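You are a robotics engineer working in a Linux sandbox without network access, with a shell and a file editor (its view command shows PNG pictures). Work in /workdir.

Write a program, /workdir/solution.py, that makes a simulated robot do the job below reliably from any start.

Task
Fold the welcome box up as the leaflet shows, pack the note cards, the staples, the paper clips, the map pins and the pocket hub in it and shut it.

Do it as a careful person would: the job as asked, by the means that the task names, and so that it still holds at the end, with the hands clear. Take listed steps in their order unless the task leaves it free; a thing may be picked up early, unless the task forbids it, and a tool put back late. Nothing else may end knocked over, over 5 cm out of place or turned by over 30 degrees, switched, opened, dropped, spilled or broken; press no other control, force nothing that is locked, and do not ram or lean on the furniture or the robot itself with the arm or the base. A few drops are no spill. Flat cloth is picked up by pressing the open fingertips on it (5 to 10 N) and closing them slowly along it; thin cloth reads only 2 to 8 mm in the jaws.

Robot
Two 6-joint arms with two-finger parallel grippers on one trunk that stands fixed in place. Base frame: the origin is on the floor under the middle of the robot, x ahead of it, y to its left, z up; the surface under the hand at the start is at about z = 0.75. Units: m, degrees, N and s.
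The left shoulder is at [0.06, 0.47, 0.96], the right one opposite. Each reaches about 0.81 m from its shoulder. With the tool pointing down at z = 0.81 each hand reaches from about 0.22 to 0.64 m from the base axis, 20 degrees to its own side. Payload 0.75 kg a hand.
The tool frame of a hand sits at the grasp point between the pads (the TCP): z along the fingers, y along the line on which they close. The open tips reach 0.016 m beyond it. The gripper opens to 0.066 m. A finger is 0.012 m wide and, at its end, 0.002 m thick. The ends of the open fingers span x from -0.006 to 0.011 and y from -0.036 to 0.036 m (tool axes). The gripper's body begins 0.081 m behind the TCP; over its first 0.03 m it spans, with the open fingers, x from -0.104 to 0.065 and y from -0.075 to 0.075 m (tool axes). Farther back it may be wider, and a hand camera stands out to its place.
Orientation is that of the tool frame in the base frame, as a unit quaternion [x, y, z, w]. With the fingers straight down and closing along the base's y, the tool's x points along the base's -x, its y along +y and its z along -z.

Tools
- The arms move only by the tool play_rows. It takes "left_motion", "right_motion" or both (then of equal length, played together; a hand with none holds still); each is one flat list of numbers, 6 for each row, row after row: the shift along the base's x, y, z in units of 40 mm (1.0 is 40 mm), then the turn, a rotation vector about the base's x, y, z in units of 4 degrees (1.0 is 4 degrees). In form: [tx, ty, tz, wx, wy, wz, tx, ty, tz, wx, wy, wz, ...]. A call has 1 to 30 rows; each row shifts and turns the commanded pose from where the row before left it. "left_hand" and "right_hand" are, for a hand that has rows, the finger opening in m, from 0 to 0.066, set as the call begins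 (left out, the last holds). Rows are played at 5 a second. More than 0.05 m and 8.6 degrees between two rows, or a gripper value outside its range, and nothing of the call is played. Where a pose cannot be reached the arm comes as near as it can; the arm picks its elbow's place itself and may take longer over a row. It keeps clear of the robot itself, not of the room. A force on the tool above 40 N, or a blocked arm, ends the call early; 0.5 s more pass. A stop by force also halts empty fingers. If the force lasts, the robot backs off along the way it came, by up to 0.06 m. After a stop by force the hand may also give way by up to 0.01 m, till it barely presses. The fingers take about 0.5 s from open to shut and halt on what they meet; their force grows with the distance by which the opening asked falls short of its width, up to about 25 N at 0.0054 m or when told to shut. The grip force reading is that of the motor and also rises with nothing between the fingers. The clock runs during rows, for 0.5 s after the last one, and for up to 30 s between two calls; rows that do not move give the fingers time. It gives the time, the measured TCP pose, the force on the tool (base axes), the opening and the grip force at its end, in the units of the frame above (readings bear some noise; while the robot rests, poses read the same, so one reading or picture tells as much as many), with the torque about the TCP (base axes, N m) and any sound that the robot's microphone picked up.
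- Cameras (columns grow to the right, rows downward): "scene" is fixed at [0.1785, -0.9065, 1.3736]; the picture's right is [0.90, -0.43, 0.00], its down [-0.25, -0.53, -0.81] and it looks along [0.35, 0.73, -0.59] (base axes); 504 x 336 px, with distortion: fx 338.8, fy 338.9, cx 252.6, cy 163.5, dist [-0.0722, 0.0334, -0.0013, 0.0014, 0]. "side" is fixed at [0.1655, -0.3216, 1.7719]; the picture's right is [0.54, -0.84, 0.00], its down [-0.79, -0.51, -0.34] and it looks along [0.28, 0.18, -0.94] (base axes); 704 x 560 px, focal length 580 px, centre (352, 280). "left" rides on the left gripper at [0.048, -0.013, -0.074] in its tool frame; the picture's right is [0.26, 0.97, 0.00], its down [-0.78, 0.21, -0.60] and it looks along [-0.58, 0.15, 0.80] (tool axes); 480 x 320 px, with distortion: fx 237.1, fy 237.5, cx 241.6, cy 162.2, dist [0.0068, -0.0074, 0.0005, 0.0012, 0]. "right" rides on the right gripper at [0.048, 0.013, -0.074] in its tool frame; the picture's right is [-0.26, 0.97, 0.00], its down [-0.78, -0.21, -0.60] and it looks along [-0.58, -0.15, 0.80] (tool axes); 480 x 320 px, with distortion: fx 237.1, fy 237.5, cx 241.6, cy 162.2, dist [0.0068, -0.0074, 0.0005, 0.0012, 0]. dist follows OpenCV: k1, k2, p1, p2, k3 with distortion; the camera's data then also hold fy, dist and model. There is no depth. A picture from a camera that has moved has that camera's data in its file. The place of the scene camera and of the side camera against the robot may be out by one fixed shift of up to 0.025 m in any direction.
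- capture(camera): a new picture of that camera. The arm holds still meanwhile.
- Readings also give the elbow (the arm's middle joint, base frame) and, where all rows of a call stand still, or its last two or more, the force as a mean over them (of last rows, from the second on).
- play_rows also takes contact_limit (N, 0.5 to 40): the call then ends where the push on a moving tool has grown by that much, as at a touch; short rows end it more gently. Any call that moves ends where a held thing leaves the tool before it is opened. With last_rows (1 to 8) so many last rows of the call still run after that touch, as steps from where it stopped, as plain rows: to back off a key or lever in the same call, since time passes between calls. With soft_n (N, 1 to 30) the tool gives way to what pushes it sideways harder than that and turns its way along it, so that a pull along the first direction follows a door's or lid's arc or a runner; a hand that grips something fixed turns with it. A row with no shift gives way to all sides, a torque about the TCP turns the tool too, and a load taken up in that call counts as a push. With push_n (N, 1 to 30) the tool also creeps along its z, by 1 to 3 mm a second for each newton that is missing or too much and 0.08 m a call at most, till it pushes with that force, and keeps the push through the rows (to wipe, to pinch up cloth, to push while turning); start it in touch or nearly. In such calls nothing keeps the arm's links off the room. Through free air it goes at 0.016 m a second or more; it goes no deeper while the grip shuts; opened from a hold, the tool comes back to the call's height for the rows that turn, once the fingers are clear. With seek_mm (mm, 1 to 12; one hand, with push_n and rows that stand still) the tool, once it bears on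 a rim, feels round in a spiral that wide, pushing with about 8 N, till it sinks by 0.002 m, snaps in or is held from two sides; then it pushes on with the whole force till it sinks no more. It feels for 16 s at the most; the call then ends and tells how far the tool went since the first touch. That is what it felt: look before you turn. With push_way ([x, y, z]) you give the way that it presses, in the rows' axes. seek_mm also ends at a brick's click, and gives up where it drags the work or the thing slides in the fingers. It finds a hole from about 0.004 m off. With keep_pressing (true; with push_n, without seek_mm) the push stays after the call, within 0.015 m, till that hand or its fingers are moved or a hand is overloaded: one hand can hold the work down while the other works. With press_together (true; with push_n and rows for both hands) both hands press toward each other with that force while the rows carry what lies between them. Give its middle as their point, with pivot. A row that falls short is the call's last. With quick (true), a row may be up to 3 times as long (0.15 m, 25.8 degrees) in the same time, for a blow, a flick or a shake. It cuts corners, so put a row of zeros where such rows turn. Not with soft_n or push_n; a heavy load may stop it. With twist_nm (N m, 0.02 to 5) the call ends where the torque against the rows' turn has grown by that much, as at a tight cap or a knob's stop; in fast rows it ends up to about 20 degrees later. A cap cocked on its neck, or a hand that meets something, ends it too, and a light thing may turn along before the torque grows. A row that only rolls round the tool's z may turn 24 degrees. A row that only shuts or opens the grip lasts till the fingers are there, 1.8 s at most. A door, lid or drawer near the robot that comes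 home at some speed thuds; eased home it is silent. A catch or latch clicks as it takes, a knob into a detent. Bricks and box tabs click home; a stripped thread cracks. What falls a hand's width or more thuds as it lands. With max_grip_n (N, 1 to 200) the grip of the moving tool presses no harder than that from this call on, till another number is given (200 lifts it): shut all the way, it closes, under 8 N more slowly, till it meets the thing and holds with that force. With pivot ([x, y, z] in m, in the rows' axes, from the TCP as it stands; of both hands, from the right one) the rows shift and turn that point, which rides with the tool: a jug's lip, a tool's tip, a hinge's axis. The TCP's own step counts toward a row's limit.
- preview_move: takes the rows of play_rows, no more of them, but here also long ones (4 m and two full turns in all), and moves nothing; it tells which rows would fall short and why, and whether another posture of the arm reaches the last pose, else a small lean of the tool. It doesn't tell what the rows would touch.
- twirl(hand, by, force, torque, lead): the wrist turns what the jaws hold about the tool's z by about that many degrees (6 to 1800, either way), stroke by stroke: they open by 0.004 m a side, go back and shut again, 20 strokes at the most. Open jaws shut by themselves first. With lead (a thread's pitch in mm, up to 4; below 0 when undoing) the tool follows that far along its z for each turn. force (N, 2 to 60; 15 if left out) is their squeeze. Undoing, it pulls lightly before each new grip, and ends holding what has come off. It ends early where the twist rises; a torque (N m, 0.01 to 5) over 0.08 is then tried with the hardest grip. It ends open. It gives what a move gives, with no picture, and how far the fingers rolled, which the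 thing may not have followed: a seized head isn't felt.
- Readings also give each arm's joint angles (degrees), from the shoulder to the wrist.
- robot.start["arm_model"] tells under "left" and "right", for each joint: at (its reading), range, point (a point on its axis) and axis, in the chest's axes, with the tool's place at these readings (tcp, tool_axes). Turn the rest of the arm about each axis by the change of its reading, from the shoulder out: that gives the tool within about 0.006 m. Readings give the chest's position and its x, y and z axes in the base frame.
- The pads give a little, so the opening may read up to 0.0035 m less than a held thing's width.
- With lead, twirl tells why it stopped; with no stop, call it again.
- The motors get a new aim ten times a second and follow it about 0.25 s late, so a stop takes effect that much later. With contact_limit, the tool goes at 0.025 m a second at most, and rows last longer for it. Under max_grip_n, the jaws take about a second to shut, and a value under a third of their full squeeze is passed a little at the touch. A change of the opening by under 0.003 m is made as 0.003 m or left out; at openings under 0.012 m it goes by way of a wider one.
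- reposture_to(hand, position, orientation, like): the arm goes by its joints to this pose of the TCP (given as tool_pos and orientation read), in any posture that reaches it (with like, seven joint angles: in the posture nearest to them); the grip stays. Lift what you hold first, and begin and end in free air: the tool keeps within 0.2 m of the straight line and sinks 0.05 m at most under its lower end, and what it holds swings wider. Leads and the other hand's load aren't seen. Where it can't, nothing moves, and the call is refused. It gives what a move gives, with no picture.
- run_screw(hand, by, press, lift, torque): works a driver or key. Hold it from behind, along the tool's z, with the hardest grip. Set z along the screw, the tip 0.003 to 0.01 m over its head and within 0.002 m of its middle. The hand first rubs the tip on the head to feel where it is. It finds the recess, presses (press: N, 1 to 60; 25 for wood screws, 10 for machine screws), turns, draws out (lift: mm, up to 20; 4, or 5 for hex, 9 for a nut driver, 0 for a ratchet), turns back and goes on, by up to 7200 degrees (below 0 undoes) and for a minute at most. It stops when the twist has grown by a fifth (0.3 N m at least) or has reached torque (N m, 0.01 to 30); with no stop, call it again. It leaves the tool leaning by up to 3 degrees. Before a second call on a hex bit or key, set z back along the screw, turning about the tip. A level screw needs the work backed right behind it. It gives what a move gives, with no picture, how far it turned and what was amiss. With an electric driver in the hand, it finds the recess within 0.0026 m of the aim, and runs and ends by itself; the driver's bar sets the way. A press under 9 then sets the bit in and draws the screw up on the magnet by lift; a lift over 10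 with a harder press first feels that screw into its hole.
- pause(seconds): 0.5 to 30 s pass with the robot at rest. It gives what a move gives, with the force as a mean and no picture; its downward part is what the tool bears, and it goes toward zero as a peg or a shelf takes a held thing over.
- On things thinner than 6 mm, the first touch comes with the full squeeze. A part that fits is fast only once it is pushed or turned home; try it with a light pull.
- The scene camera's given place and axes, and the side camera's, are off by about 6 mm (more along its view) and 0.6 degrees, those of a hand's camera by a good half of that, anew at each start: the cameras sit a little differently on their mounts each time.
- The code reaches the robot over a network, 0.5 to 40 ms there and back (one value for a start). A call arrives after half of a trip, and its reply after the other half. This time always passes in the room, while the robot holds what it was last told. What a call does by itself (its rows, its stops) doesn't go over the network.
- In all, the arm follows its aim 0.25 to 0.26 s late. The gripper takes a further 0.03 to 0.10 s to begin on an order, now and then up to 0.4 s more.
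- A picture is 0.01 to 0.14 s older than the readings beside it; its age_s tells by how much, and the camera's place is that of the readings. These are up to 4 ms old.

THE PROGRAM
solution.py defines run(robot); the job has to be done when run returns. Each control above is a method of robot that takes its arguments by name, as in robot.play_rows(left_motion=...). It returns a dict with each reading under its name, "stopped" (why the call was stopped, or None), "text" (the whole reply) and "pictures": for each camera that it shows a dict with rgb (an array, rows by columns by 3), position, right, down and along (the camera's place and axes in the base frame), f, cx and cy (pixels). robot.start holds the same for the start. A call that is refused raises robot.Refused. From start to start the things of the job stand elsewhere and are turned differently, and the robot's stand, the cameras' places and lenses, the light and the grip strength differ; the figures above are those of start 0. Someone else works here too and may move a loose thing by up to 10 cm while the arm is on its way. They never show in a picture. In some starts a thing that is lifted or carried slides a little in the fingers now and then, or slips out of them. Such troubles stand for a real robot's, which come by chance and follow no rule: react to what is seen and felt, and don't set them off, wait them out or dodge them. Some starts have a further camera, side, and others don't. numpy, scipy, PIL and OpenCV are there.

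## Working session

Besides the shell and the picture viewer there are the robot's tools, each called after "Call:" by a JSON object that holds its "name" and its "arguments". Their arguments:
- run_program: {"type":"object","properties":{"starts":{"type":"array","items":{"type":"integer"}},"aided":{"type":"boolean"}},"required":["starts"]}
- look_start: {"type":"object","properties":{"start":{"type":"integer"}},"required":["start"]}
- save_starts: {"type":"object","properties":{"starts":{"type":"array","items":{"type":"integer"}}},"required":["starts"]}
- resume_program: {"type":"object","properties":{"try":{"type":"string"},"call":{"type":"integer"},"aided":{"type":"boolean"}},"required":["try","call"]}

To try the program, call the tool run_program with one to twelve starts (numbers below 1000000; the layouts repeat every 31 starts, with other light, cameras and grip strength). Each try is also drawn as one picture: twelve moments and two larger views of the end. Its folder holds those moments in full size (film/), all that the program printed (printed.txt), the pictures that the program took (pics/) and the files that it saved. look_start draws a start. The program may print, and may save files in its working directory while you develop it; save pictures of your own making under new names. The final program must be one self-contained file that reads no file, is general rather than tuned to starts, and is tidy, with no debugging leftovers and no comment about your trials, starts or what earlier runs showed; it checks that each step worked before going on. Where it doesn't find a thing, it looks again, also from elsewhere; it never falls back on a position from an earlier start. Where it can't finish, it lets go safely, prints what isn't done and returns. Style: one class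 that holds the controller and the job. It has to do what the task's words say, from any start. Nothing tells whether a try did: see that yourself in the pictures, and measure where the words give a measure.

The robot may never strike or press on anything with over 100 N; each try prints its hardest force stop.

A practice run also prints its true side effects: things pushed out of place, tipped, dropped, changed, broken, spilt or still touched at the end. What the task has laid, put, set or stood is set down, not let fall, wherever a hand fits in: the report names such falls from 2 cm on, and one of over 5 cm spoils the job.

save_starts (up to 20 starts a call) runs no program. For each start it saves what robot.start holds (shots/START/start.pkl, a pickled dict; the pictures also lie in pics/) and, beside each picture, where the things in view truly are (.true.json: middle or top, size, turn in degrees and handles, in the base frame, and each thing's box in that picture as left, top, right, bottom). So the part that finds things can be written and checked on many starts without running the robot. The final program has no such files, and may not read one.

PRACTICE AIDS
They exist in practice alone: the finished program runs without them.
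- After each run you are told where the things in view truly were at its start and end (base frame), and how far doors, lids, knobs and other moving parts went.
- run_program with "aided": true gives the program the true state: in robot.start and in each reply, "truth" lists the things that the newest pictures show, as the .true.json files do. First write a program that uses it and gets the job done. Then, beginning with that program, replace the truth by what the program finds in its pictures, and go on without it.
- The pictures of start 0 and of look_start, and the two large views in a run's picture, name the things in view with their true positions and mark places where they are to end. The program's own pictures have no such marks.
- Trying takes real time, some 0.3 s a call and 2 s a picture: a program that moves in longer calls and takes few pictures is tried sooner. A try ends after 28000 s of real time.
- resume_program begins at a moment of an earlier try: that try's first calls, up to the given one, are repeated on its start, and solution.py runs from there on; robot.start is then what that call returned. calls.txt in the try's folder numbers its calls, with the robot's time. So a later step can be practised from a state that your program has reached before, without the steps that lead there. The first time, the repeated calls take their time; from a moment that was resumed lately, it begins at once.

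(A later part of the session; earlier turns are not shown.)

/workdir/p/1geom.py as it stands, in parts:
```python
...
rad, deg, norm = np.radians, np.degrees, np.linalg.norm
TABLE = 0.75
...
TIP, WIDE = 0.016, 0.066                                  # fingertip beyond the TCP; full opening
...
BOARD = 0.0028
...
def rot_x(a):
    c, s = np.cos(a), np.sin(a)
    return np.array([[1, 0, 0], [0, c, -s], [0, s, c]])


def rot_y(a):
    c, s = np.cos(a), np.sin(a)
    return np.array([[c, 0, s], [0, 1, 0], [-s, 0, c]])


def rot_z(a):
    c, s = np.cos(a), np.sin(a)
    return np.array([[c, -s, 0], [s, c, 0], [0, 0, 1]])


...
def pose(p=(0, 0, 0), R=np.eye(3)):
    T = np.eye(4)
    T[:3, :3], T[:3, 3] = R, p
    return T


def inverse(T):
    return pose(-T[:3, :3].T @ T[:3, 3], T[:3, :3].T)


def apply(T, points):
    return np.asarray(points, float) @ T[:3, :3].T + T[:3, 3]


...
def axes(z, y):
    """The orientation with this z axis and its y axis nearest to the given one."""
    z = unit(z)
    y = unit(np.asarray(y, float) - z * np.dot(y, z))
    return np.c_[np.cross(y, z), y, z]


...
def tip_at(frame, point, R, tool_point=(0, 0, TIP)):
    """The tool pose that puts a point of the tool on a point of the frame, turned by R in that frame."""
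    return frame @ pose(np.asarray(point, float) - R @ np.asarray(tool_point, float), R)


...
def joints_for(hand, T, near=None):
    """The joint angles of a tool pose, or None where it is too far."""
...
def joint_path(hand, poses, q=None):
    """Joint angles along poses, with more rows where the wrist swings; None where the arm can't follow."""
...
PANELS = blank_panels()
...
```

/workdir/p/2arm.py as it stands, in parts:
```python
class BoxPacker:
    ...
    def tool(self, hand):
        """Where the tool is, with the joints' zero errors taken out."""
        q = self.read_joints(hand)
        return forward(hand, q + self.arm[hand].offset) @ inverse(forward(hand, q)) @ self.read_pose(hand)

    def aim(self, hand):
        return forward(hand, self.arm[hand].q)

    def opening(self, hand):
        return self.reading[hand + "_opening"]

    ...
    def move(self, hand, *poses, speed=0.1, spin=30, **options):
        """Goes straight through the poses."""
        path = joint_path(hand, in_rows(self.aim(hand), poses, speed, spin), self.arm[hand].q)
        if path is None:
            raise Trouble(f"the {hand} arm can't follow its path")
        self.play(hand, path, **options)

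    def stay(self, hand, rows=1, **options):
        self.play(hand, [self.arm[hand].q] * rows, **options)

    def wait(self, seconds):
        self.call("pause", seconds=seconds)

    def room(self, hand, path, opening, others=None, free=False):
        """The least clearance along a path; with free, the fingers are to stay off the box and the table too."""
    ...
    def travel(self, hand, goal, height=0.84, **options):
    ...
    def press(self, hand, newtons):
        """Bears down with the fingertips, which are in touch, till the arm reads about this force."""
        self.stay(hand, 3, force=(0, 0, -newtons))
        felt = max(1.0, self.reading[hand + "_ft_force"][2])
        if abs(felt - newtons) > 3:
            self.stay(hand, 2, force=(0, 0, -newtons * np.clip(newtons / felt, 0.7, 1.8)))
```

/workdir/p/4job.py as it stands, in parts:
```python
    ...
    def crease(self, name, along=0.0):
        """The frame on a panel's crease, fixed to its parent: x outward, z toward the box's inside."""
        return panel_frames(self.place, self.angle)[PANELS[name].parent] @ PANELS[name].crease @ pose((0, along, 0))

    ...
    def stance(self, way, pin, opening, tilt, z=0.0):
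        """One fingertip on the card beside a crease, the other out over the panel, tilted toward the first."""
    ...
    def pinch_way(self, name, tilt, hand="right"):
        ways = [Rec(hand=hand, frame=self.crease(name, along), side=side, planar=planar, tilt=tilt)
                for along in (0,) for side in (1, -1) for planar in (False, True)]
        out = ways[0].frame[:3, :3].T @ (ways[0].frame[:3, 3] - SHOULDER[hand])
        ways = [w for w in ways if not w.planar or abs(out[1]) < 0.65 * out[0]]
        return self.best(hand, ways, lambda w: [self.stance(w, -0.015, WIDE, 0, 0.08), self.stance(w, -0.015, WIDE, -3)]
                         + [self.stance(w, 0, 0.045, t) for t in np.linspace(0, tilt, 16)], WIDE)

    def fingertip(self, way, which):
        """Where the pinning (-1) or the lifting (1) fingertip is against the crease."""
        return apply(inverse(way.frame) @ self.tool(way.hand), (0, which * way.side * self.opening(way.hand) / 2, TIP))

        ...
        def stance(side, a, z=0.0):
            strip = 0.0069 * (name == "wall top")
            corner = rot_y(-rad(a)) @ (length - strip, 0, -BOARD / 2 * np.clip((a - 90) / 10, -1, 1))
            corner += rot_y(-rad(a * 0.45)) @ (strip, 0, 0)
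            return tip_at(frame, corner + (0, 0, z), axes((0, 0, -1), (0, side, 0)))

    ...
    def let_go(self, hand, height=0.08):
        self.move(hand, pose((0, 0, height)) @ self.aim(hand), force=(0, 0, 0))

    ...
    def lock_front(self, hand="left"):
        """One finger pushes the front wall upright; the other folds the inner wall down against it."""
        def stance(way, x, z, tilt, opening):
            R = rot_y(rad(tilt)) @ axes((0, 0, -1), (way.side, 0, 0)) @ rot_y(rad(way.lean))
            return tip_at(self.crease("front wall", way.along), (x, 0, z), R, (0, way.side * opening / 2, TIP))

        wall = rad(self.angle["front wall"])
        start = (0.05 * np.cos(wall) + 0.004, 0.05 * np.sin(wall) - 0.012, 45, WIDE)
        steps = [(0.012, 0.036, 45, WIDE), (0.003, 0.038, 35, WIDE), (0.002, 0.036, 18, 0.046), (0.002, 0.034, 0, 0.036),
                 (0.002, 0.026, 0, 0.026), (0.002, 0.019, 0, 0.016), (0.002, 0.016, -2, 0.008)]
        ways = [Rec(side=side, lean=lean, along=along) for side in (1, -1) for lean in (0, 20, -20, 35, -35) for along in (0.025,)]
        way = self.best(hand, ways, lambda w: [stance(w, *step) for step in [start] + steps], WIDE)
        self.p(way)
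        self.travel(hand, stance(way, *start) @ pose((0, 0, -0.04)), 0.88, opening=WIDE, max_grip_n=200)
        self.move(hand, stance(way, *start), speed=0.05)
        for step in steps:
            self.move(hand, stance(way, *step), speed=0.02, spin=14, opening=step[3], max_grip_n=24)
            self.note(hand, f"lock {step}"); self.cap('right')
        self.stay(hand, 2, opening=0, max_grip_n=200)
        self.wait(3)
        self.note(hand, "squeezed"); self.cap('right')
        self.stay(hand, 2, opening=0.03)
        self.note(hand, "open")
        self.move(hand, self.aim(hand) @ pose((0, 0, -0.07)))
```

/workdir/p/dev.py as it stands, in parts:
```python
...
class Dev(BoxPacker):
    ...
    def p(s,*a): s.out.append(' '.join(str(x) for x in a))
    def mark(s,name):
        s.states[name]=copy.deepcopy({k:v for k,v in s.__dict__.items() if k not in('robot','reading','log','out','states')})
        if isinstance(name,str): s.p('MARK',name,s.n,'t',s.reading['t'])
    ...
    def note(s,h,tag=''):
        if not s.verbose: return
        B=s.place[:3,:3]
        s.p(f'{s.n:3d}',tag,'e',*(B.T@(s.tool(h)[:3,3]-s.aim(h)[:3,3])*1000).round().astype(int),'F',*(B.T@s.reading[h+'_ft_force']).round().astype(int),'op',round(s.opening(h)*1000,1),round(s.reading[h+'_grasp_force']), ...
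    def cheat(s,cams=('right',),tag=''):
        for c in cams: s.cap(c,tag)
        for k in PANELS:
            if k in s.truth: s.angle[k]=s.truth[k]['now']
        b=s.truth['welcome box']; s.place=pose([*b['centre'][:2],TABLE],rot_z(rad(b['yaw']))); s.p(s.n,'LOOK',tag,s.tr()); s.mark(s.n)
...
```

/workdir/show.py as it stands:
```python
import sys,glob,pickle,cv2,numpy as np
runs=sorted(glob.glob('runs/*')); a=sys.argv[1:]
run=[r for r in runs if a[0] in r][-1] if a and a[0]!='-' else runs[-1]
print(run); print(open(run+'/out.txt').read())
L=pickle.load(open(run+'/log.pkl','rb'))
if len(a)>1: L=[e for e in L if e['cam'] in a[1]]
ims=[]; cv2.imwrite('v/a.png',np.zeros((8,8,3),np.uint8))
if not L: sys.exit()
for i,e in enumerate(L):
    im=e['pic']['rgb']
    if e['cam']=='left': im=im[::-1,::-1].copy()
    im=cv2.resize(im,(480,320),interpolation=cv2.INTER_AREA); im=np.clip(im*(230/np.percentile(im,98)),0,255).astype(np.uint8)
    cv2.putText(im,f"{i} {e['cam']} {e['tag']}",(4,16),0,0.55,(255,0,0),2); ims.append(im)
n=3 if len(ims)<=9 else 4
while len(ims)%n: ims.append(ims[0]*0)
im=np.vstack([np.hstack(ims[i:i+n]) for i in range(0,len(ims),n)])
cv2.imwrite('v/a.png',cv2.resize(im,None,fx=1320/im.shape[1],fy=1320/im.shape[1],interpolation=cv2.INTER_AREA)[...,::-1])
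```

```bash
cd /workdir && cat > t7.py <<'E'
exec(open('p/1geom.py').read())
place=pose((0.407,-0.173,TABLE),rot_z(rad(160)))
for side,lean in ((1,-35),(1,-45)):
    q=None
    for x,z,tilt,op in [(0.035,.027,45,WIDE),(0.003, 0.038, 35, WIDE), (0.002, 0.036, 18, 0.046), (0.002, 0.034, 0, 0.036),(0.002, 0.016, -2, 0.008)]:
        R = rot_y(rad(tilt)) @ axes((0, 0, -1), (side, 0, 0)) @ rot_y(rad(lean))
        S=tip_at(place@PANELS['front wall'].crease, (x, .025, z), R, (0, side * op / 2, TIP))
        q=joints_for('left',S,q); print(deg(q).round())
E
python3 t7.py
```

```text
[ -54.   46.   86.   57.  -11. -110.]
[-59.  48.  75.   0.   9. -51.]
[-63.  52.  64.  25.  29. -67.]
[-67.  61.  46.  32.  52. -62.]
[-66.  62.  49.  34.  50. -64.]
[-58.  46.  90.  -7. -16. -49.]
[-63.  48.  79. -83. -11.  31.]
[ -66.   52.   70. -123.  -25.   80.]
[ -69.   59.   57. -130.  -44.  100.]
[ -68.   59.   59. -127.  -43.   98.]
```

```bash
cd /workdir && sed -i 's/@ rot_y(rad(way.lean))/@ rot_y(rad(way.lean * min(1, 1 - tilt \/ 45)))/' p/4job.py && cat > p/x.py <<'E'
STATE=('039_start29',329)
def job(d):
    d.lock_front(); d.cheat(('left','right'))
E
./mk
```

```text
(no output)
```

Call:
{"name": "resume_program", "arguments": {"try": "039_start29", "call": 329, "aided": true}}

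```text
start 29: the program ran to its end; ended at 734 s after 23 calls; force stops 0; side effects: kit box is still touched; picture: runs/040_start29/film.png
truly, at the start (base frame, m): welcome box middle [0.407, -0.18, 0.751], turned 160.0 degrees; note cards middle [0.367, 0.118, 0.763], turned 119.0 degrees; welcome box inside top [0.406, -0.181, 0.753], turned 160.0 degrees; staples middle [0.456, 0.13, 0.762], turned -156.0 degrees; paper clips middle [0.426, 0.189, 0.764], turned -151.0 degrees; map pins middle [0.545, 0.169, 0.764], turned -158.0 degrees; pocket hub middle [0.514, 0.229, 0.762], turned -152.0 degrees; welcome box right front ear middle [0.326, -0.036, 0.751], turned to -0.0 degrees (shut 90.0, open 0.0); welcome box right side middle [0.289, -0.137, 0.751], turned to 0.0 degrees (shut 90.0, open 0.0); welcome box right back ear middle [0.253, -0.235, 0.751], turned to 0.0 degrees (shut 90.0, open 0.0); welcome box front wall middle [0.443, -0.08, 0.751], turned to -0.0 degrees (shut 90.0, open 0.0); goods tray middle [0.455, 0.161, 0.754], turned 116.0 degrees; welcome box wall top middle [0.452, -0.055, 0.751], turned to -0.0 degrees (shut 90.0, open 0.0); welcome box inner wall middle [0.462, -0.029, 0.751], turned to -0.0 degrees (shut 90.0, open 0.0); welcome box back wall middle [0.37, -0.279, 0.751], turned to -0.0 degrees (shut 90.0, open 0.0); welcome box right lid wing middle [0.226, -0.337, 0.751], turned to 0.0 degrees (shut 90.0, open 0.0)
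truly, at the end (base frame, m): welcome box middle [0.408, -0.174, 0.751], turned 160.0 degrees; note cards middle [0.367, 0.118, 0.763], turned 119.0 degrees; welcome box inside top [0.407, -0.175, 0.753], turned 160.0 degrees; staples middle [0.456, 0.13, 0.762], turned -156.0 degrees; paper clips middle [0.426, 0.189, 0.764], turned -151.0 degrees; map pins middle [0.545, 0.169, 0.764], turned -158.0 degrees; pocket hub middle [0.514, 0.229, 0.762], turned -152.0 degrees; welcome box back wall middle [0.372, -0.273, 0.752], turned to 0.0 degrees (shut 90.0, open 0.0); welcome box left back ear middle [0.452, -0.274, 0.777], turned to 87.7 degrees (shut 90.0, open 0.0); welcome box right front ear middle [0.366, -0.073, 0.777], turned to 85.0 degrees (shut 90.0, open 0.0); welcome box inner wall middle [0.44, -0.087, 0.806], turned to 84.0 degrees (shut 90.0, open 0.0); welcome box right back ear middle [0.31, -0.222, 0.777], turned to 88.2 degrees (shut 90.0, open 0.0); welcome box wall top middle [0.446, -0.068, 0.793], turned to 17.1 degrees (shut 90.0, open 0.0); welcome box left side middle [0.504, -0.209, 0.776], turned to 87.0 degrees (shut 90.0, open 0.0); welcome box right side middle [0.311, -0.139, 0.776], turned to 87.0 degrees (shut 90.0, open 0.0); welcome box front wall middle [0.441, -0.083, 0.771], turned to 52.0 degrees (shut 90.0, open 0.0)
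truly, parts that move: welcome box right front ear turns from 90 (shut) to 0 (open) degrees: -0 at the start, -0 to 91.4 on the way, 85 at the end; welcome box right side turns from 90 (shut) to 0 (open) degrees: 0 at the start, 0 to 87 on the way, 87 at the end; welcome box right back ear turns from 90 (shut) to 0 (open) degrees: 0 at the start, 0 to 88.3 on the way, 88.2 at the end; welcome box front wall turns from 90 (shut) to 0 (open) degrees: -0 at the start, -0 to 90.6 on the way, 52 at the end; welcome box wall top turns from 90 (shut) to 0 (open) degrees: -0 at the start, -0 to 27.8 on the way, 17.1 at the end; welcome box inner wall turns from 90 (shut) to 0 (open) degrees: -0 at the start, -0 to 126 on the way, 84 at the end; welcome box back wall turns from 90 (shut) to 0 (open) degrees: -0 at the start, -0.2 to -0 on the way, 0 at the end; welcome box right lid wing turns from 90 (shut) to 0 (open) degrees: 0 at the start, 0 to 0.7 on the way, 0.7 at the end
```

```bash
cd /workdir && python3 show.py - left,right
```

```text
runs/040_start29
namespace(side=1, lean=-35, along=0.025)
332 lock (0.012, 0.036, 45, 0.066) e -5 -5 4 F 9 -5 1 op 66.0 0 box 0.407 -0.173 160  rfe=85 fw=69
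334 lock (0.003, 0.038, 35, 0.066) e -6 -6 4 F -8 3 -2 op 66.0 0 box 0.407 -0.173 160  rfe=87 fw=80
336 lock (0.002, 0.036, 18, 0.046) e -7 -6 8 F 0 -3 2 op 45.6 1 box 0.407 -0.173 160  fw=83 iw=80
338 lock (0.002, 0.034, 0, 0.036) e -6 -1 11 F 4 -6 3 op 36.0 0 box 0.407 -0.173 160  rfe=89 rs=82 fw=88 iw=99
340 lock (0.002, 0.026, 0, 0.026) e -6 1 19 F -3 4 3 op 26.9 4 box 0.407 -0.173 160  rfe=91 fw=91 wt=19 iw=105
342 lock (0.002, 0.019, 0, 0.016) e -6 3 25 F 1 2 7 op 20.1 20 box 0.407 -0.173 160  iw=112 lfe=92
344 lock (0.002, 0.016, -2, 0.008) e -6 6 28 F 11 -8 15 op 17.7 17 box 0.407 -0.173 160  wt=23 iw=116
347 squeezed e -7 4 28 F 10 -8 16 op 12.2 23 box 0.408 -0.174 160  rfe=90 wt=28 iw=126 ls=87 lfe=90
349 open e -5 5 16 F 1 0 4 op 30.6 0 box 0.408 -0.174 160  rs=87 fw=89 wt=24 iw=121
352 LOOK  box 0.408 -0.174 160  rfe=85 fw=52 wt=17 iw=84
real 44 calls 352
```

```bash
cd /workdir && python3 - <<'E'
s=open('p/4job.py').read()
a=s.index('        steps = [(0.012, 0.036'); b=s.index('        ways = [Rec(side=side, lean')
s=s[:a]+'''        steps = [(0.012, 0.036, 45, WIDE), (0.002, 0.038, 35, WIDE), (0.002, 0.036, 18, 0.048), (0.002, 0.036, 0, 0.042),
                 (0.002, 0.028, 0, 0.038), (0.002, 0.022, 0, 0.03), (0.002, 0.017, 0, 0.02), (0.002, 0.015, -2, 0.008)]
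'''+s[b:]
s=s.replace('''        for step in steps:
            self.move(hand, stance(way, *step), speed=0.02, spin=14, opening=step[3], max_grip_n=24)
''','''        lag = 0
        for step in steps:
            goal = stance(way, *step)
            self.move(hand, pose((0, 0, -lag)) @ goal, speed=0.03, spin=14, opening=step[3], max_grip_n=24,
                      force=(0, 0, -np.interp(step[2], (0, 35), (8, 0))))
            lag = np.clip(lag + 0.8 * (self.tool(hand)[2, 3] - goal[2, 3]), -0.01, 0.025)
            self.p(lag, self.tool(hand)[2, 3] - goal[2, 3])
''')
s=s.replace('''        self.stay(hand, 2, opening=0.03)
        self.note(hand, "open")''','''        self.move(hand, goal, goal, force=(0, 0, 0))
        self.stay(hand, 2, opening=0.03)
        self.note(hand, "open")''')
open('p/4job.py','w').write(s)
E
./mk
```

```text
(no output)
```

Call:
{"name": "resume_program", "arguments": {"try": "039_start29", "call": 329, "aided": true}}

```text
start 29: the program ran to its end; ended at 735 s after 26 calls; force stops 0; side effects: kit box is still touched; picture: runs/041_start29/film.png
truly, at the start (base frame, m): welcome box middle [0.407, -0.18, 0.751], turned 160.0 degrees; note cards middle [0.367, 0.118, 0.763], turned 119.0 degrees; welcome box inside top [0.406, -0.181, 0.753], turned 160.0 degrees; staples middle [0.456, 0.13, 0.762], turned -156.0 degrees; paper clips middle [0.426, 0.189, 0.764], turned -151.0 degrees; map pins middle [0.545, 0.169, 0.764], turned -158.0 degrees; pocket hub middle [0.514, 0.229, 0.762], turned -152.0 degrees; welcome box right front ear middle [0.326, -0.036, 0.751], turned to -0.0 degrees (shut 90.0, open 0.0); welcome box right side middle [0.289, -0.137, 0.751], turned to 0.0 degrees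 (shut 90.0, open 0.0); welcome box right back ear middle [0.253, -0.235, 0.751], turned to 0.0 degrees (shut 90.0, open 0.0); welcome box front wall middle [0.443, -0.08, 0.751], turned to -0.0 degrees (shut 90.0, open 0.0); goods tray middle [0.455, 0.161, 0.754], turned 116.0 degrees; welcome box wall top middle [0.452, -0.055, 0.751], turned to -0.0 degrees (shut 90.0, open 0.0); welcome box inner wall middle [0.462, -0.029, 0.751], turned to -0.0 degrees (shut 90.0, open 0.0); welcome box back wall middle [0.37, -0.279, 0.751], turned to -0.0 degrees (shut 90.0, open 0.0); welcome box right lid wing middle [0.226, -0.337, 0.751], turned to 0.0 degrees (shut 90.0, open 0.0)
truly, at the end (base frame, m): welcome box middle [0.407, -0.171, 0.751], turned 160.0 degrees; note cards middle [0.367, 0.118, 0.763], turned 119.0 degrees; welcome box inside top [0.406, -0.172, 0.753], turned 160.0 degrees; staples middle [0.456, 0.13, 0.762], turned -156.0 degrees; paper clips middle [0.426, 0.189, 0.764], turned -151.0 degrees; map pins middle [0.545, 0.169, 0.764], turned -158.0 degrees; pocket hub middle [0.514, 0.229, 0.762], turned -152.0 degrees; welcome box back wall middle [0.371, -0.27, 0.752], turned to 0.0 degrees (shut 90.0, open 0.0); welcome box left back ear middle [0.451, -0.271, 0.777], turned to 87.7 degrees (shut 90.0, open 0.0); welcome box right front ear middle [0.365, -0.07, 0.777], turned to 85.6 degrees (shut 90.0, open 0.0); welcome box inner wall middle [0.437, -0.087, 0.801], turned to 84.0 degrees (shut 90.0, open 0.0); welcome box right back ear middle [0.309, -0.219, 0.777], turned to 88.2 degrees (shut 90.0, open 0.0); welcome box wall top middle [0.444, -0.066, 0.793], turned to 31.0 degrees (shut 90.0, open 0.0); welcome box left side middle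 [0.503, -0.206, 0.776], turned to 87.4 degrees (shut 90.0, open 0.0); welcome box right side middle [0.31, -0.136, 0.776], turned to 87.7 degrees (shut 90.0, open 0.0); welcome box front wall middle [0.439, -0.08, 0.771], turned to 52.1 degrees (shut 90.0, open 0.0)
truly, parts that move: welcome box right front ear turns from 90 (shut) to 0 (open) degrees: -0 at the start, -0 to 90 on the way, 85.6 at the end; welcome box right side turns from 90 (shut) to 0 (open) degrees: 0 at the start, 0 to 87.8 on the way, 87.7 at the end; welcome box right back ear turns from 90 (shut) to 0 (open) degrees: 0 at the start, 0 to 88.3 on the way, 88.2 at the end; welcome box front wall turns from 90 (shut) to 0 (open) degrees: -0 at the start, -0 to 90.7 on the way, 52.1 at the end; welcome box wall top turns from 90 (shut) to 0 (open) degrees: -0 at the start, -0 to 58.2 on the way, 31 at the end; welcome box inner wall turns from 90 (shut) to 0 (open) degrees: -0 at the start, -0 to 126.1 on the way, 84 at the end; welcome box back wall turns from 90 (shut) to 0 (open) degrees: -0 at the start, -0 to 0.1 on the way, 0 at the end; welcome box right lid wing turns from 90 (shut) to 0 (open) degrees: 0 at the start, 0 to 0 on the way, 0 at the end
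```

```bash
cd /workdir && python3 show.py - left,right
```

```text
runs/041_start29
namespace(side=1, lean=-35, along=0.025)
0.0031287316553060053 0.0039109145691325065
332 lock (0.012, 0.036, 45, 0.066) e -5 -5 4 F 9 -5 1 op 66.0 0 box 0.407 -0.173 160  rfe=85 fw=69
0.005224342426132723 0.002619513463533396
334 lock (0.002, 0.038, 35, 0.066) e -7 -7 6 F -5 1 -1 op 66.0 0 box 0.407 -0.173 160  rfe=87 fw=80
0.003990707843392638 -0.001542043228425105
336 lock (0.002, 0.036, 18, 0.048) e -6 -5 4 F -1 1 1 op 47.6 0 box 0.407 -0.173 160  fw=83 iw=91
-0.0005739124333834942 -0.0057057753459701654
338 lock (0.002, 0.036, 0, 0.042) e 1 -1 -2 F 4 -6 2 op 41.8 1 box 0.407 -0.173 160  rfe=89 rs=84 fw=88 wt=20 iw=107
0.0011597710693043164 0.0021671043783597632
340 lock (0.002, 0.028, 0, 0.038) e 1 0 2 F -1 1 1 op 40.5 12 box 0.407 -0.173 160  wt=16 iw=110
-0.002274719407470904 -0.004293113095969026
342 lock (0.002, 0.022, 0, 0.03) e 2 0 -3 F -3 2 0 op 30.6 4 box 0.407 -0.173 160  rs=86 fw=90 wt=22 iw=124
-0.003954712007483962 -0.002099990750016323
344 lock (0.002, 0.017, 0, 0.02) e 2 3 -4 F -9 10 -1 op 25.8 15 box 0.407 -0.173 160  wt=28 iw=126
-0.006443489082716702 -0.003110971344040925
346 lock (0.002, 0.015, -2, 0.008) e 5 3 -7 F -6 8 0 op 18.4 16 box 0.406 -0.17 160  wt=40 ls=87
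349 squeezed e 5 -1 -8 F -4 4 0 op 8.5 33 box 0.406 -0.17 160  rs=88 wt=58 iw=121
352 open e 2 0 -2 F 4 -3 0 op 30.3 1 box 0.407 -0.171 160  wt=45 iw=118
355 LOOK  box 0.407 -0.171 160  rfe=86 fw=52 wt=31 iw=84
real 53 calls 355
```

```bash
cd /workdir
python3 - <<'E'
s=open('p/4job.py').read()
s=s.replace('''        self.move(hand, goal, goal, force=(0, 0, 0))
        self.stay(hand, 2, opening=0.03)''','''        self.mark(self.n)
        for f in (15, 22, 29, 34):
            self.stay(hand, 4, force=(0, 0, -f)); self.wait(3); self.note(hand, f"push {f}")
        self.move(hand, goal, goal, force=(0, 0, 0))
        self.stay(hand, 2, opening=0.03)''').replace("            self.p(lag, self.tool(hand)[2, 3] - goal[2, 3])\n","")
open('p/4job.py','w').write(s)
E
./mk
```

```text
(no output)
```

Call:
{"name": "resume_program", "arguments": {"try": "039_start29", "call": 329, "aided": true}}

```text
start 29: the program ran to its end; ended at 758 s after 35 calls; force stops 0; side effects: none; picture: runs/042_start29/film.png
truly, at the start (base frame, m): welcome box middle [0.407, -0.18, 0.751], turned 160.0 degrees; note cards middle [0.367, 0.118, 0.763], turned 119.0 degrees; welcome box inside top [0.406, -0.181, 0.753], turned 160.0 degrees; staples middle [0.456, 0.13, 0.762], turned -156.0 degrees; paper clips middle [0.426, 0.189, 0.764], turned -151.0 degrees; map pins middle [0.545, 0.169, 0.764], turned -158.0 degrees; pocket hub middle [0.514, 0.229, 0.762], turned -152.0 degrees; welcome box right front ear middle [0.326, -0.036, 0.751], turned to -0.0 degrees (shut 90.0, open 0.0); welcome box right side middle [0.289, -0.137, 0.751], turned to 0.0 degrees (shut 90.0, open 0.0); welcome box right back ear middle [0.253, -0.235, 0.751], turned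 to 0.0 degrees (shut 90.0, open 0.0); welcome box front wall middle [0.443, -0.08, 0.751], turned to -0.0 degrees (shut 90.0, open 0.0); goods tray middle [0.455, 0.161, 0.754], turned 116.0 degrees; welcome box wall top middle [0.452, -0.055, 0.751], turned to -0.0 degrees (shut 90.0, open 0.0); welcome box inner wall middle [0.462, -0.029, 0.751], turned to -0.0 degrees (shut 90.0, open 0.0); welcome box back wall middle [0.37, -0.279, 0.751], turned to -0.0 degrees (shut 90.0, open 0.0); welcome box right lid wing middle [0.226, -0.337, 0.751], turned to 0.0 degrees (shut 90.0, open 0.0)
truly, at the end (base frame, m): welcome box middle [0.412, -0.168, 0.752], turned 160.0 degrees; note cards middle [0.367, 0.118, 0.763], turned 119.0 degrees; welcome box inside top [0.411, -0.169, 0.753], turned 160.0 degrees; staples middle [0.456, 0.13, 0.762], turned -156.0 degrees; paper clips middle [0.426, 0.189, 0.764], turned -151.0 degrees; map pins middle [0.545, 0.169, 0.764], turned -158.0 degrees; pocket hub middle [0.514, 0.229, 0.762], turned -152.0 degrees; welcome box back wall middle [0.376, -0.267, 0.752], turned to -0.1 degrees (shut 90.0, open 0.0); welcome box left back ear middle [0.456, -0.268, 0.777], turned to 87.6 degrees (shut 90.0, open 0.0); welcome box right front ear middle [0.37, -0.067, 0.777], turned to 85.7 degrees (shut 90.0, open 0.0); welcome box right back ear middle [0.314, -0.217, 0.777], turned to 88.2 degrees (shut 90.0, open 0.0); welcome box inner wall middle [0.442, -0.085, 0.801], turned to 83.9 degrees (shut 90.0, open 0.0); welcome box left side middle [0.508, -0.202, 0.776], turned to 87.4 degrees (shut 90.0, open 0.0); welcome box wall top middle [0.449, -0.063, 0.793], turned to 33.2 degrees (shut 90.0, open 0.0); welcome box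 right side middle [0.315, -0.133, 0.776], turned to 87.8 degrees (shut 90.0, open 0.0); welcome box front wall middle [0.444, -0.077, 0.771], turned to 52.2 degrees (shut 90.0, open 0.0)
truly, parts that move: welcome box right front ear turns from 90 (shut) to 0 (open) degrees: -0 at the start, -0 to 90 on the way, 85.7 at the end; welcome box right side turns from 90 (shut) to 0 (open) degrees: 0 at the start, 0 to 87.9 on the way, 87.8 at the end; welcome box right back ear turns from 90 (shut) to 0 (open) degrees: 0 at the start, 0 to 88.3 on the way, 88.2 at the end; welcome box front wall turns from 90 (shut) to 0 (open) degrees: -0 at the start, -0 to 90.6 on the way, 52.2 at the end; welcome box wall top turns from 90 (shut) to 0 (open) degrees: -0 at the start, -0 to 59.4 on the way, 33.2 at the end; welcome box inner wall turns from 90 (shut) to 0 (open) degrees: -0 at the start, -0 to 125.7 on the way, 83.9 at the end; welcome box back wall turns from 90 (shut) to 0 (open) degrees: -0 at the start, -0.1 to 1.1 on the way, -0.1 at the end; welcome box right lid wing turns from 90 (shut) to 0 (open) degrees: 0 at the start, 0 to 0 on the way, 0 at the end
```

```bash
cd /workdir && python3 show.py - left,right | tail -n 12
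```

```text
343 lock (0.002, 0.022, 0, 0.03) e -2 -2 0 F 1 -1 -1 op 30.3 2 box 0.41 -0.173 159  rs=87 fw=90 wt=24 iw=122 ls=87
345 lock (0.002, 0.017, 0, 0.02) e -2 2 3 F -3 3 -1 op 21.4 8 box 0.41 -0.175 159  wt=32 iw=126
347 lock (0.002, 0.015, -2, 0.008) e -2 1 8 F 3 -2 0 op 13.9 16 box 0.411 -0.172 159  wt=44
350 squeezed e -3 0 8 F 0 1 1 op 8.2 32 box 0.412 -0.175 159  wt=58 iw=121
353 push 15 e -3 0 7 F -1 0 6 op 8.2 32 box 0.411 -0.175 160  rs=88 ls=88
355 push 22 e -3 0 7 F -3 4 12 op 8.2 32 box 0.411 -0.174 160 
357 push 29 e -3 0 7 F -5 4 18 op 8.2 32 box 0.411 -0.174 160  wt=59 iw=120
359 push 34 e -3 0 7 F -1 0 23 op 8.2 32 box 0.411 -0.174 160 
361 open e -5 1 15 F 1 -1 0 op 30.3 1 box 0.415 -0.168 158  fw=87 wt=40 iw=104
364 LOOK  box 0.412 -0.168 160  rfe=86 fw=52 wt=33 iw=84
real 86 calls 364
```

```bash
cd /workdir && cat > p/x.py <<'E'
STATE=('042_start29',350)
def job(d):
    d.stay('left',2,force=(0,0,-10))
    d.cheat(('side',))
    d.move('right',d.aim('right')@pose((0,0,-0.02)),pose((0,0,0.06))@d.aim('right')@pose((0,0,-0.02)),force=(0,0,0))
    opts=[]
    for side in (1,-1):
      for tilt in (0,15,30):
        for lean in (-20,0,20):
          R=rot_y(-rad(tilt))@rot_x(rad(lean))@axes((0,0,-1),(0,side,0))
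          T=tip_at(d.crease('front wall',-0.075),(-0.005,0,0.053),R); q=joint_path('right',[T])
          if q: opts.append((round(d.room('right',q,0),3),side,tilt,lean,T))
    d.p([o[:4] for o in opts]); T=max(opts,key=lambda o:min(o[0],0.01)-o[2]*1e-4-abs(o[3])*1e-4)[4]
    d.travel('right',pose((0,0,0.015))@T,opening=0.002)
    d.move('right',T,speed=0.02)
    for f in (8,15,22,28):
        d.stay('right',3,force=(0,0,-f)); d.wait(1); d.note('right',f'top {f}')
    for g in (14,9):
        d.stay('left',3,opening=0,max_grip_n=g); d.wait(2); d.note('left',f'grip {g}')
    d.stay('left',3,opening=0,max_grip_n=200); d.wait(2); d.note('left',f'grip')
    d.let_go('right',0.04); d.note('left')
    d.stay('left',2,force=(0,0,0)); d.stay('left',2,opening=0.03); d.note('left')
    d.move('left', d.aim('left') @ pose((0, 0, -0.07)))
    d.cheat(('left','right'))
E
./mk
```

```text
(no output)
```

Call:
{"name": "resume_program", "arguments": {"try": "042_start29", "call": 350, "aided": true}}

```text
start 29: the program crashed; ended at 734 s after 0 calls; force stops 0; side effects: kit box front is still touched; kit box inner is still touched; picture: runs/043_start29/film.png
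truly, at the start (base frame, m): welcome box middle [0.407, -0.18, 0.751], turned 160.0 degrees; note cards middle [0.367, 0.118, 0.763], turned 119.0 degrees; welcome box inside top [0.406, -0.181, 0.753], turned 160.0 degrees; staples middle [0.456, 0.13, 0.762], turned -156.0 degrees; paper clips middle [0.426, 0.189, 0.764], turned -151.0 degrees; map pins middle [0.545, 0.169, 0.764], turned -158.0 degrees; pocket hub middle [0.514, 0.229, 0.762], turned -152.0 degrees; welcome box right front ear middle [0.326, -0.036, 0.751], turned to -0.0 degrees (shut 90.0, open 0.0); welcome box right side middle [0.289, -0.137, 0.751], turned to 0.0 degrees (shut 90.0, open 0.0); welcome box right back ear middle [0.253, -0.235, 0.751], turned to 0.0 degrees (shut 90.0, open 0.0); welcome box front wall middle [0.443, -0.08, 0.751], turned to -0.0 degrees (shut 90.0, open 0.0); goods tray middle [0.455, 0.161, 0.754], turned 116.0 degrees; welcome box wall top middle [0.452, -0.055, 0.751], turned to -0.0 degrees (shut 90.0, open 0.0); welcome box inner wall middle [0.462, -0.029, 0.751], turned to -0.0 degrees (shut 90.0, open 0.0); welcome box back wall middle [0.37, -0.279, 0.751], turned to -0.0 degrees (shut 90.0, open 0.0); welcome box right lid wing middle [0.226, -0.337, 0.751], turned to 0.0 degrees (shut 90.0, open 0.0)
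truly, at the end (base frame, m): welcome box middle [0.412, -0.175, 0.752], turned 159.0 degrees; note cards middle [0.367, 0.118, 0.763], turned 119.0 degrees; welcome box inside top [0.411, -0.176, 0.753], turned 159.0 degrees; staples middle [0.456, 0.13, 0.762], turned -156.0 degrees; paper clips middle [0.426, 0.189, 0.764], turned -151.0 degrees; map pins middle [0.545, 0.169, 0.764], turned -158.0 degrees; pocket hub middle [0.514, 0.229, 0.762], turned -152.0 degrees; welcome box right front ear middle [0.37, -0.076, 0.777], turned to 90.0 degrees (shut 90.0, open 0.0); welcome box inner wall middle [0.438, -0.104, 0.779], turned to 121.4 degrees (shut 90.0, open 0.0); welcome box front wall middle [0.44, -0.099, 0.776], turned to 90.6 degrees (shut 90.0, open 0.0); welcome box wall top middle [0.439, -0.102, 0.801], turned to 57.9 degrees (shut 90.0, open 0.0); welcome box back wall middle [0.374, -0.274, 0.752], turned to -0.0 degrees (shut 90.0, open 0.0); welcome box left back ear middle [0.454, -0.275, 0.777], turned to 87.7 degrees (shut 90.0, open 0.0); welcome box right back ear middle [0.313, -0.222, 0.777], turned to 88.2 degrees (shut 90.0, open 0.0); welcome box right side middle [0.316, -0.139, 0.776], turned to 87.8 degrees (shut 90.0, open 0.0); welcome box left side middle [0.507, -0.211, 0.776], turned to 87.8 degrees (shut 90.0, open 0.0)
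truly, parts that move: welcome box right front ear turns from 90 (shut) to 0 (open) degrees: -0 at the start, -0 to 90 on the way, 90 at the end; welcome box right side turns from 90 (shut) to 0 (open) degrees: 0 at the start, 0 to 87.8 on the way, 87.8 at the end; welcome box right back ear turns from 90 (shut) to 0 (open) degrees: 0 at the start, 0 to 88.3 on the way, 88.2 at the end; welcome box front wall turns from 90 (shut) to 0 (open) degrees: -0 at the start, -0 to 90.6 on the way, 90.6 at the end; welcome box wall top turns from 90 (shut) to 0 (open) degrees: -0 at the start, -0 to 57.9 on the way, 57.9 at the end; welcome box inner wall turns from 90 (shut) to 0 (open) degrees: -0 at the start, -0 to 125.7 on the way, 121.4 at the end; welcome box back wall turns from 90 (shut) to 0 (open) degrees: -0 at the start, -0 to 0.2 on the way, -0 at the end; welcome box right lid wing turns from 90 (shut) to 0 (open) degrees: 0 at the start, 0 to 0 on the way, 0 at the end
Traceback (most recent call last):
  File "solution.py", line 719, in run
    t0=time.time(); d=Dev(robot,STATE)
                      ~~~^^^^^^^^^^^^^
  File "solution.py", line 677, in __init__
    if state: s.__dict__.update(pickle.load(open(f'/workdir/runs/{state[0]}/states.pkl','rb'))[state[1]])
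                                ~~~~~~~~~~~~~~~~~~~~~~~~~~~~~~~~~~~~~~~~~~~~~~~~~~~~~~~~~~~~~~^^^^^^^^^^
KeyError: 350
```

```bash
cd /workdir && python3 show.py - left,right | tail -n 22
```

```text
runs/043_start29
Traceback (most recent call last):
  File "/workdir/show.py", line 4, in <module>
    print(run); print(open(run+'/out.txt').read())
                      ~~~~^^^^^^^^^^^^^^^^
FileNotFoundError: [Errno 2] No such file or directory: 'runs/043_start29/out.txt'
```

```bash
cd /workdir && sed -i "s/'042_start29',350/'042_start29',351/" p/x.py && ./mk
```

```text
(no output)
```

Call:
{"name": "resume_program", "arguments": {"try": "042_start29", "call": 351, "aided": true}}

```text
start 29: the program ran to its end; ended at 772 s after 27 calls; force stops 0; side effects: kit box front is still touched; kit box inner is still touched; picture: runs/044_start29/film.png
truly, at the start (base frame, m): welcome box middle [0.407, -0.18, 0.751], turned 160.0 degrees; note cards middle [0.367, 0.118, 0.763], turned 119.0 degrees; welcome box inside top [0.406, -0.181, 0.753], turned 160.0 degrees; staples middle [0.456, 0.13, 0.762], turned -156.0 degrees; paper clips middle [0.426, 0.189, 0.764], turned -151.0 degrees; map pins middle [0.545, 0.169, 0.764], turned -158.0 degrees; pocket hub middle [0.514, 0.229, 0.762], turned -152.0 degrees; welcome box right front ear middle [0.326, -0.036, 0.751], turned to -0.0 degrees (shut 90.0, open 0.0); welcome box right side middle [0.289, -0.137, 0.751], turned to 0.0 degrees (shut 90.0, open 0.0); welcome box right back ear middle [0.253, -0.235, 0.751], turned to 0.0 degrees (shut 90.0, open 0.0); welcome box front wall middle [0.443, -0.08, 0.751], turned to -0.0 degrees (shut 90.0, open 0.0); goods tray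 middle [0.455, 0.161, 0.754], turned 116.0 degrees; welcome box wall top middle [0.452, -0.055, 0.751], turned to -0.0 degrees (shut 90.0, open 0.0); welcome box inner wall middle [0.462, -0.029, 0.751], turned to -0.0 degrees (shut 90.0, open 0.0); welcome box back wall middle [0.37, -0.279, 0.751], turned to -0.0 degrees (shut 90.0, open 0.0); welcome box right lid wing middle [0.226, -0.337, 0.751], turned to 0.0 degrees (shut 90.0, open 0.0)
truly, at the end (base frame, m): welcome box middle [0.385, -0.154, 0.796], turned 163.0 degrees; note cards middle [0.367, 0.118, 0.763], turned 119.0 degrees; welcome box inside top [0.384, -0.156, 0.797], turned 163.0 degrees; staples middle [0.456, 0.13, 0.762], turned -156.0 degrees; paper clips middle [0.426, 0.189, 0.764], turned -151.0 degrees; map pins middle [0.545, 0.169, 0.764], turned -158.0 degrees; pocket hub middle [0.514, 0.229, 0.762], turned -152.0 degrees; welcome box right front ear middle [0.336, -0.064, 0.835], turned to 89.3 degrees (shut 90.0, open 0.0); welcome box inner wall middle [0.401, -0.1, 0.843], turned to 100.5 degrees (shut 90.0, open 0.0); welcome box wall top middle [0.406, -0.086, 0.861], turned to 40.4 degrees (shut 90.0, open 0.0); welcome box front wall middle [0.407, -0.081, 0.835], turned to 86.2 degrees (shut 90.0, open 0.0); welcome box left front ear middle [0.476, -0.107, 0.835], turned to 89.3 degrees (shut 90.0, open 0.0); welcome box left side middle [0.481, -0.189, 0.82], turned to 87.9 degrees (shut 90.0, open 0.0); welcome box right side middle [0.285, -0.129, 0.82], turned to 87.9 degrees (shut 90.0, open 0.0); welcome box left back ear middle [0.432, -0.256, 0.806], turned to 87.6 degrees (shut 90.0, open 0.0); welcome box right back ear middle [0.288, -0.211, 0.806], turned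 to 88.2 degrees (shut 90.0, open 0.0)
truly, parts that move: welcome box right front ear turns from 90 (shut) to 0 (open) degrees: -0 at the start, -0 to 90 on the way, 89.3 at the end; welcome box right side turns from 90 (shut) to 0 (open) degrees: 0 at the start, 0 to 88 on the way, 87.9 at the end; welcome box right back ear turns from 90 (shut) to 0 (open) degrees: 0 at the start, 0 to 88.2 on the way, 88.2 at the end; welcome box front wall turns from 90 (shut) to 0 (open) degrees: -0 at the start, -0 to 90.6 on the way, 86.2 at the end; welcome box wall top turns from 90 (shut) to 0 (open) degrees: -0 at the start, -0 to 60.6 on the way, 40.4 at the end; welcome box inner wall turns from 90 (shut) to 0 (open) degrees: -0 at the start, -0 to 121.4 on the way, 100.5 at the end; welcome box back wall turns from 90 (shut) to 0 (open) degrees: -0 at the start, -0 to -0 on the way, -0 at the end; welcome box right lid wing turns from 90 (shut) to 0 (open) degrees: 0 at the start, 0 to 0 on the way, 0 at the end
```

```bash
cd /workdir && python3 show.py - left,right | tail -n 22
```

```text
runs/044_start29
353 LOOK  box 0.412 -0.175 159 
[(np.float64(-0.022), 1, 0, -20), (np.float64(-0.009), 1, 0, 0), (np.float64(-0.009), 1, 15, -20), (np.float64(0.001), 1, 15, 0), (np.float64(0.024), 1, 15, 20), (np.float64(-0.02), 1, 30, -20), (np.float64(-0.009), 1, 30, 0), (np.float64(0.019), 1, 30, 20), (np.float64(-0.021), -1, 0, -20), (np.float64(-0.009), -1, 0, 0), (np.float64(-0.017), -1, 15, -20), (np.float64(-0.002), -1, 15, 0), (np.float64(0.024), -1, 15, 20), (np.float64(-0.022), -1, 30, -20), (np.float64(-0.009), -1, 30, 0), (np.float64(0.019), -1, 30, 20)]
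360 top 8 e 0 -1 0 F -3 -2 10 op 1.0 0 box 0.411 -0.173 160  rs=88 wt=59 ls=88 lfe=90
362 top 15 e 0 -1 0 F -2 -3 11 op 1.0 0 box 0.411 -0.173 160  iw=120
364 top 22 e 0 -1 0 F 1 0 17 op 1.0 0 box 0.411 -0.173 160 
366 top 28 e 0 -1 0 F -1 -1 22 op 1.0 0 box 0.411 -0.173 160 
368 grip 14 e -2 -1 7 F 2 -4 2 op 8.5 15 box 0.411 -0.173 160 
370 grip 9 e -2 -1 7 F 3 -2 2 op 8.5 10 box 0.411 -0.173 160  wt=61 iw=119
372 grip e -2 -1 7 F 4 -3 2 op 8.2 33 box 0.411 -0.173 160 
373  e -2 -1 8 F 4 -3 3 op 8.2 32 box 0.411 -0.173 160 
375  e -5 1 12 F 5 -4 2 op 30.3 1 box 0.415 -0.169 159  fw=88 wt=43 iw=107
378 LOOK  box 0.385 -0.155 163 tilt11 fw=86 wt=40 iw=100
real 67 calls 378
```

```bash
cd /workdir && python3 - <<'E'
import pickle,cv2,numpy as np
L=pickle.load(open('runs/042_start29/log.pkl','rb'))
ims=[L[i]['pic']['rgb'] for i in (3,6,8)]
L2=pickle.load(open('runs/035_start29/log.pkl','rb'))
ims.append([e for e in L2 if e['cam']=='right'][-1]['pic']['rgb'])
ims=[cv2.resize(np.clip(i*(240/np.percentile(i,98)),0,255).astype(np.uint8),None,fx=1.5,fy=1.5,interpolation=cv2.INTER_CUBIC) for i in ims]
cv2.imwrite('v/b.png',np.vstack([np.hstack(ims[:2]),np.hstack(ims[2:])])[...,::-1])
for k in ('inner wall','wall top','front wall','welcome box','right front ear','right side'): print(L[8]['truth'][k])
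E
```

```text
{'name': 'welcome box inner wall', 'centre': [0.438, -0.104, 0.779], 'handles': [[0.438, -0.104, 0.764]], 'moves': 'turns', 'axis': [0.94, -0.35, 0.0], 'pivot': [0.438, -0.104, 0.803], 'now': 121.4, 'shut_open': [90.0, 0.0]}
{'name': 'welcome box wall top', 'centre': [0.439, -0.102, 0.801], 'moves': 'turns', 'axis': [0.94, -0.35, 0.0], 'pivot': [0.44, -0.099, 0.799], 'now': 57.9, 'shut_open': [90.0, 0.0]}
{'name': 'welcome box front wall', 'centre': [0.44, -0.099, 0.776], 'moves': 'turns', 'axis': [0.94, -0.35, 0.0], 'pivot': [0.44, -0.098, 0.751], 'now': 90.6, 'shut_open': [90.0, 0.0]}
{'name': 'welcome box', 'centre': [0.412, -0.175, 0.752], 'size': [0.203, 0.163, 0.003], 'yaw': 159.0, 'tilt': 0, 'foot_top_z': [0.75, 0.753]}
{'name': 'welcome box right front ear', 'centre': [0.37, -0.076, 0.777], 'handles': [[0.392, -0.084, 0.773]], 'moves': 'turns', 'axis': [0.04, -0.01, -1.0], 'pivot': [0.343, -0.066, 0.776], 'now': 90.0, 'shut_open': [90.0, 0.0]}
{'name': 'welcome box right side', 'centre': [0.316, -0.139, 0.776], 'moves': 'turns', 'axis': [0.35, 0.94, 0.0], 'pivot': [0.317, -0.139, 0.752], 'now': 87.8, 'shut_open': [90.0, 0.0]}
```

View /workdir/v/b.png

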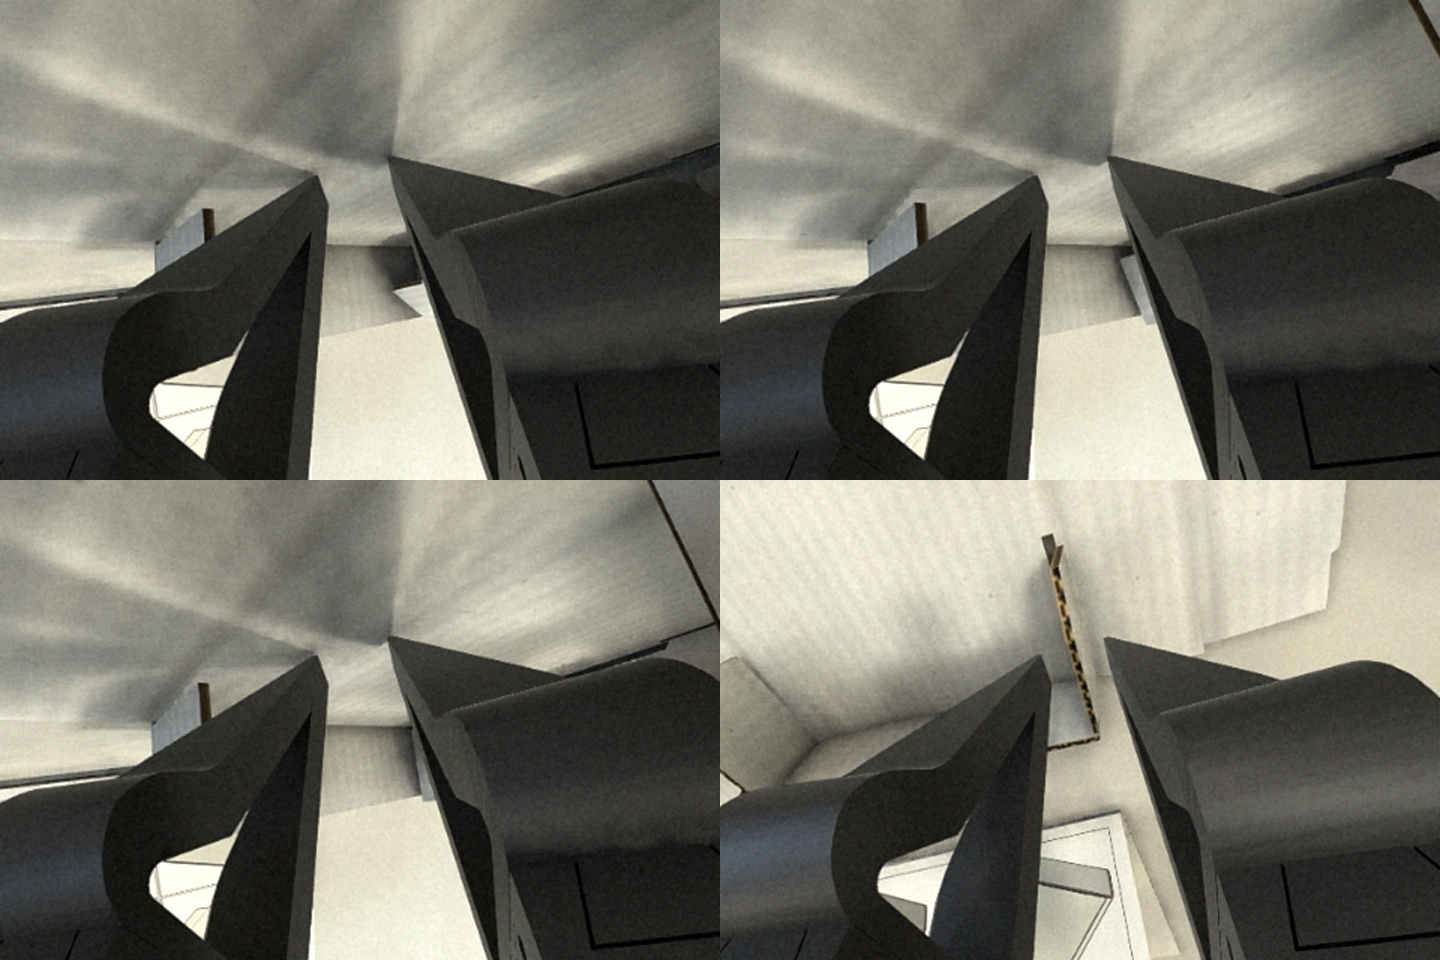

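```bash
cd /workdir
cat > p/x.py <<'E'
STATE=('036_start29',232)
def job(d):
    hand='right'; length=.054; span=WIDE
    way=d.pinch_way('wall top',55)
    def nt(tag):
        t=d.truth['wall top']['pivot']; c=apply(inverse(way.frame),t)[0]
        d.note(hand,f"{tag} A {(d.fingertip(way,-1)[0]-c)*1000:.1f} {d.fingertip(way,-1)[2]*1000:.1f}")
    pin, lean = length - span, -deg((BOARD + .0007) / span)
    d.travel(hand, d.stance(way, pin + 0.003, span, lean, 0.02), 0.84, opening=span, max_grip_n=200)
    d.move(hand, d.stance(way, pin + 0.003, span, lean), speed=0.04)
    d.move(hand, *[d.stance(way, pin-.002, span, lean)] * 2, force=(0, 0, -2))
    d.press(hand, 26); nt('pressed')
    d.stay(hand, opening=0.04, max_grip_n=10); nt('closed')
    for tilts in [[0]] + np.array_split(np.arange(2, 57, 2), 7):
        span = d.opening(hand)
        d.move(hand, *[d.stance(way, pin, span, t) for t in tilts], spin=5); nt(tilts[-1])
    d.wait(5); nt('held')
    d.stay(hand, 2, opening=WIDE, max_grip_n=200, force=(0, 0, -15))
    d.move(hand, *[d.stance(way, pin, WIDE, t) for t in np.linspace(56,0,8)]); nt('back')
    d.cheat(('left',))
E
./mk
```

```text
(no output)
```

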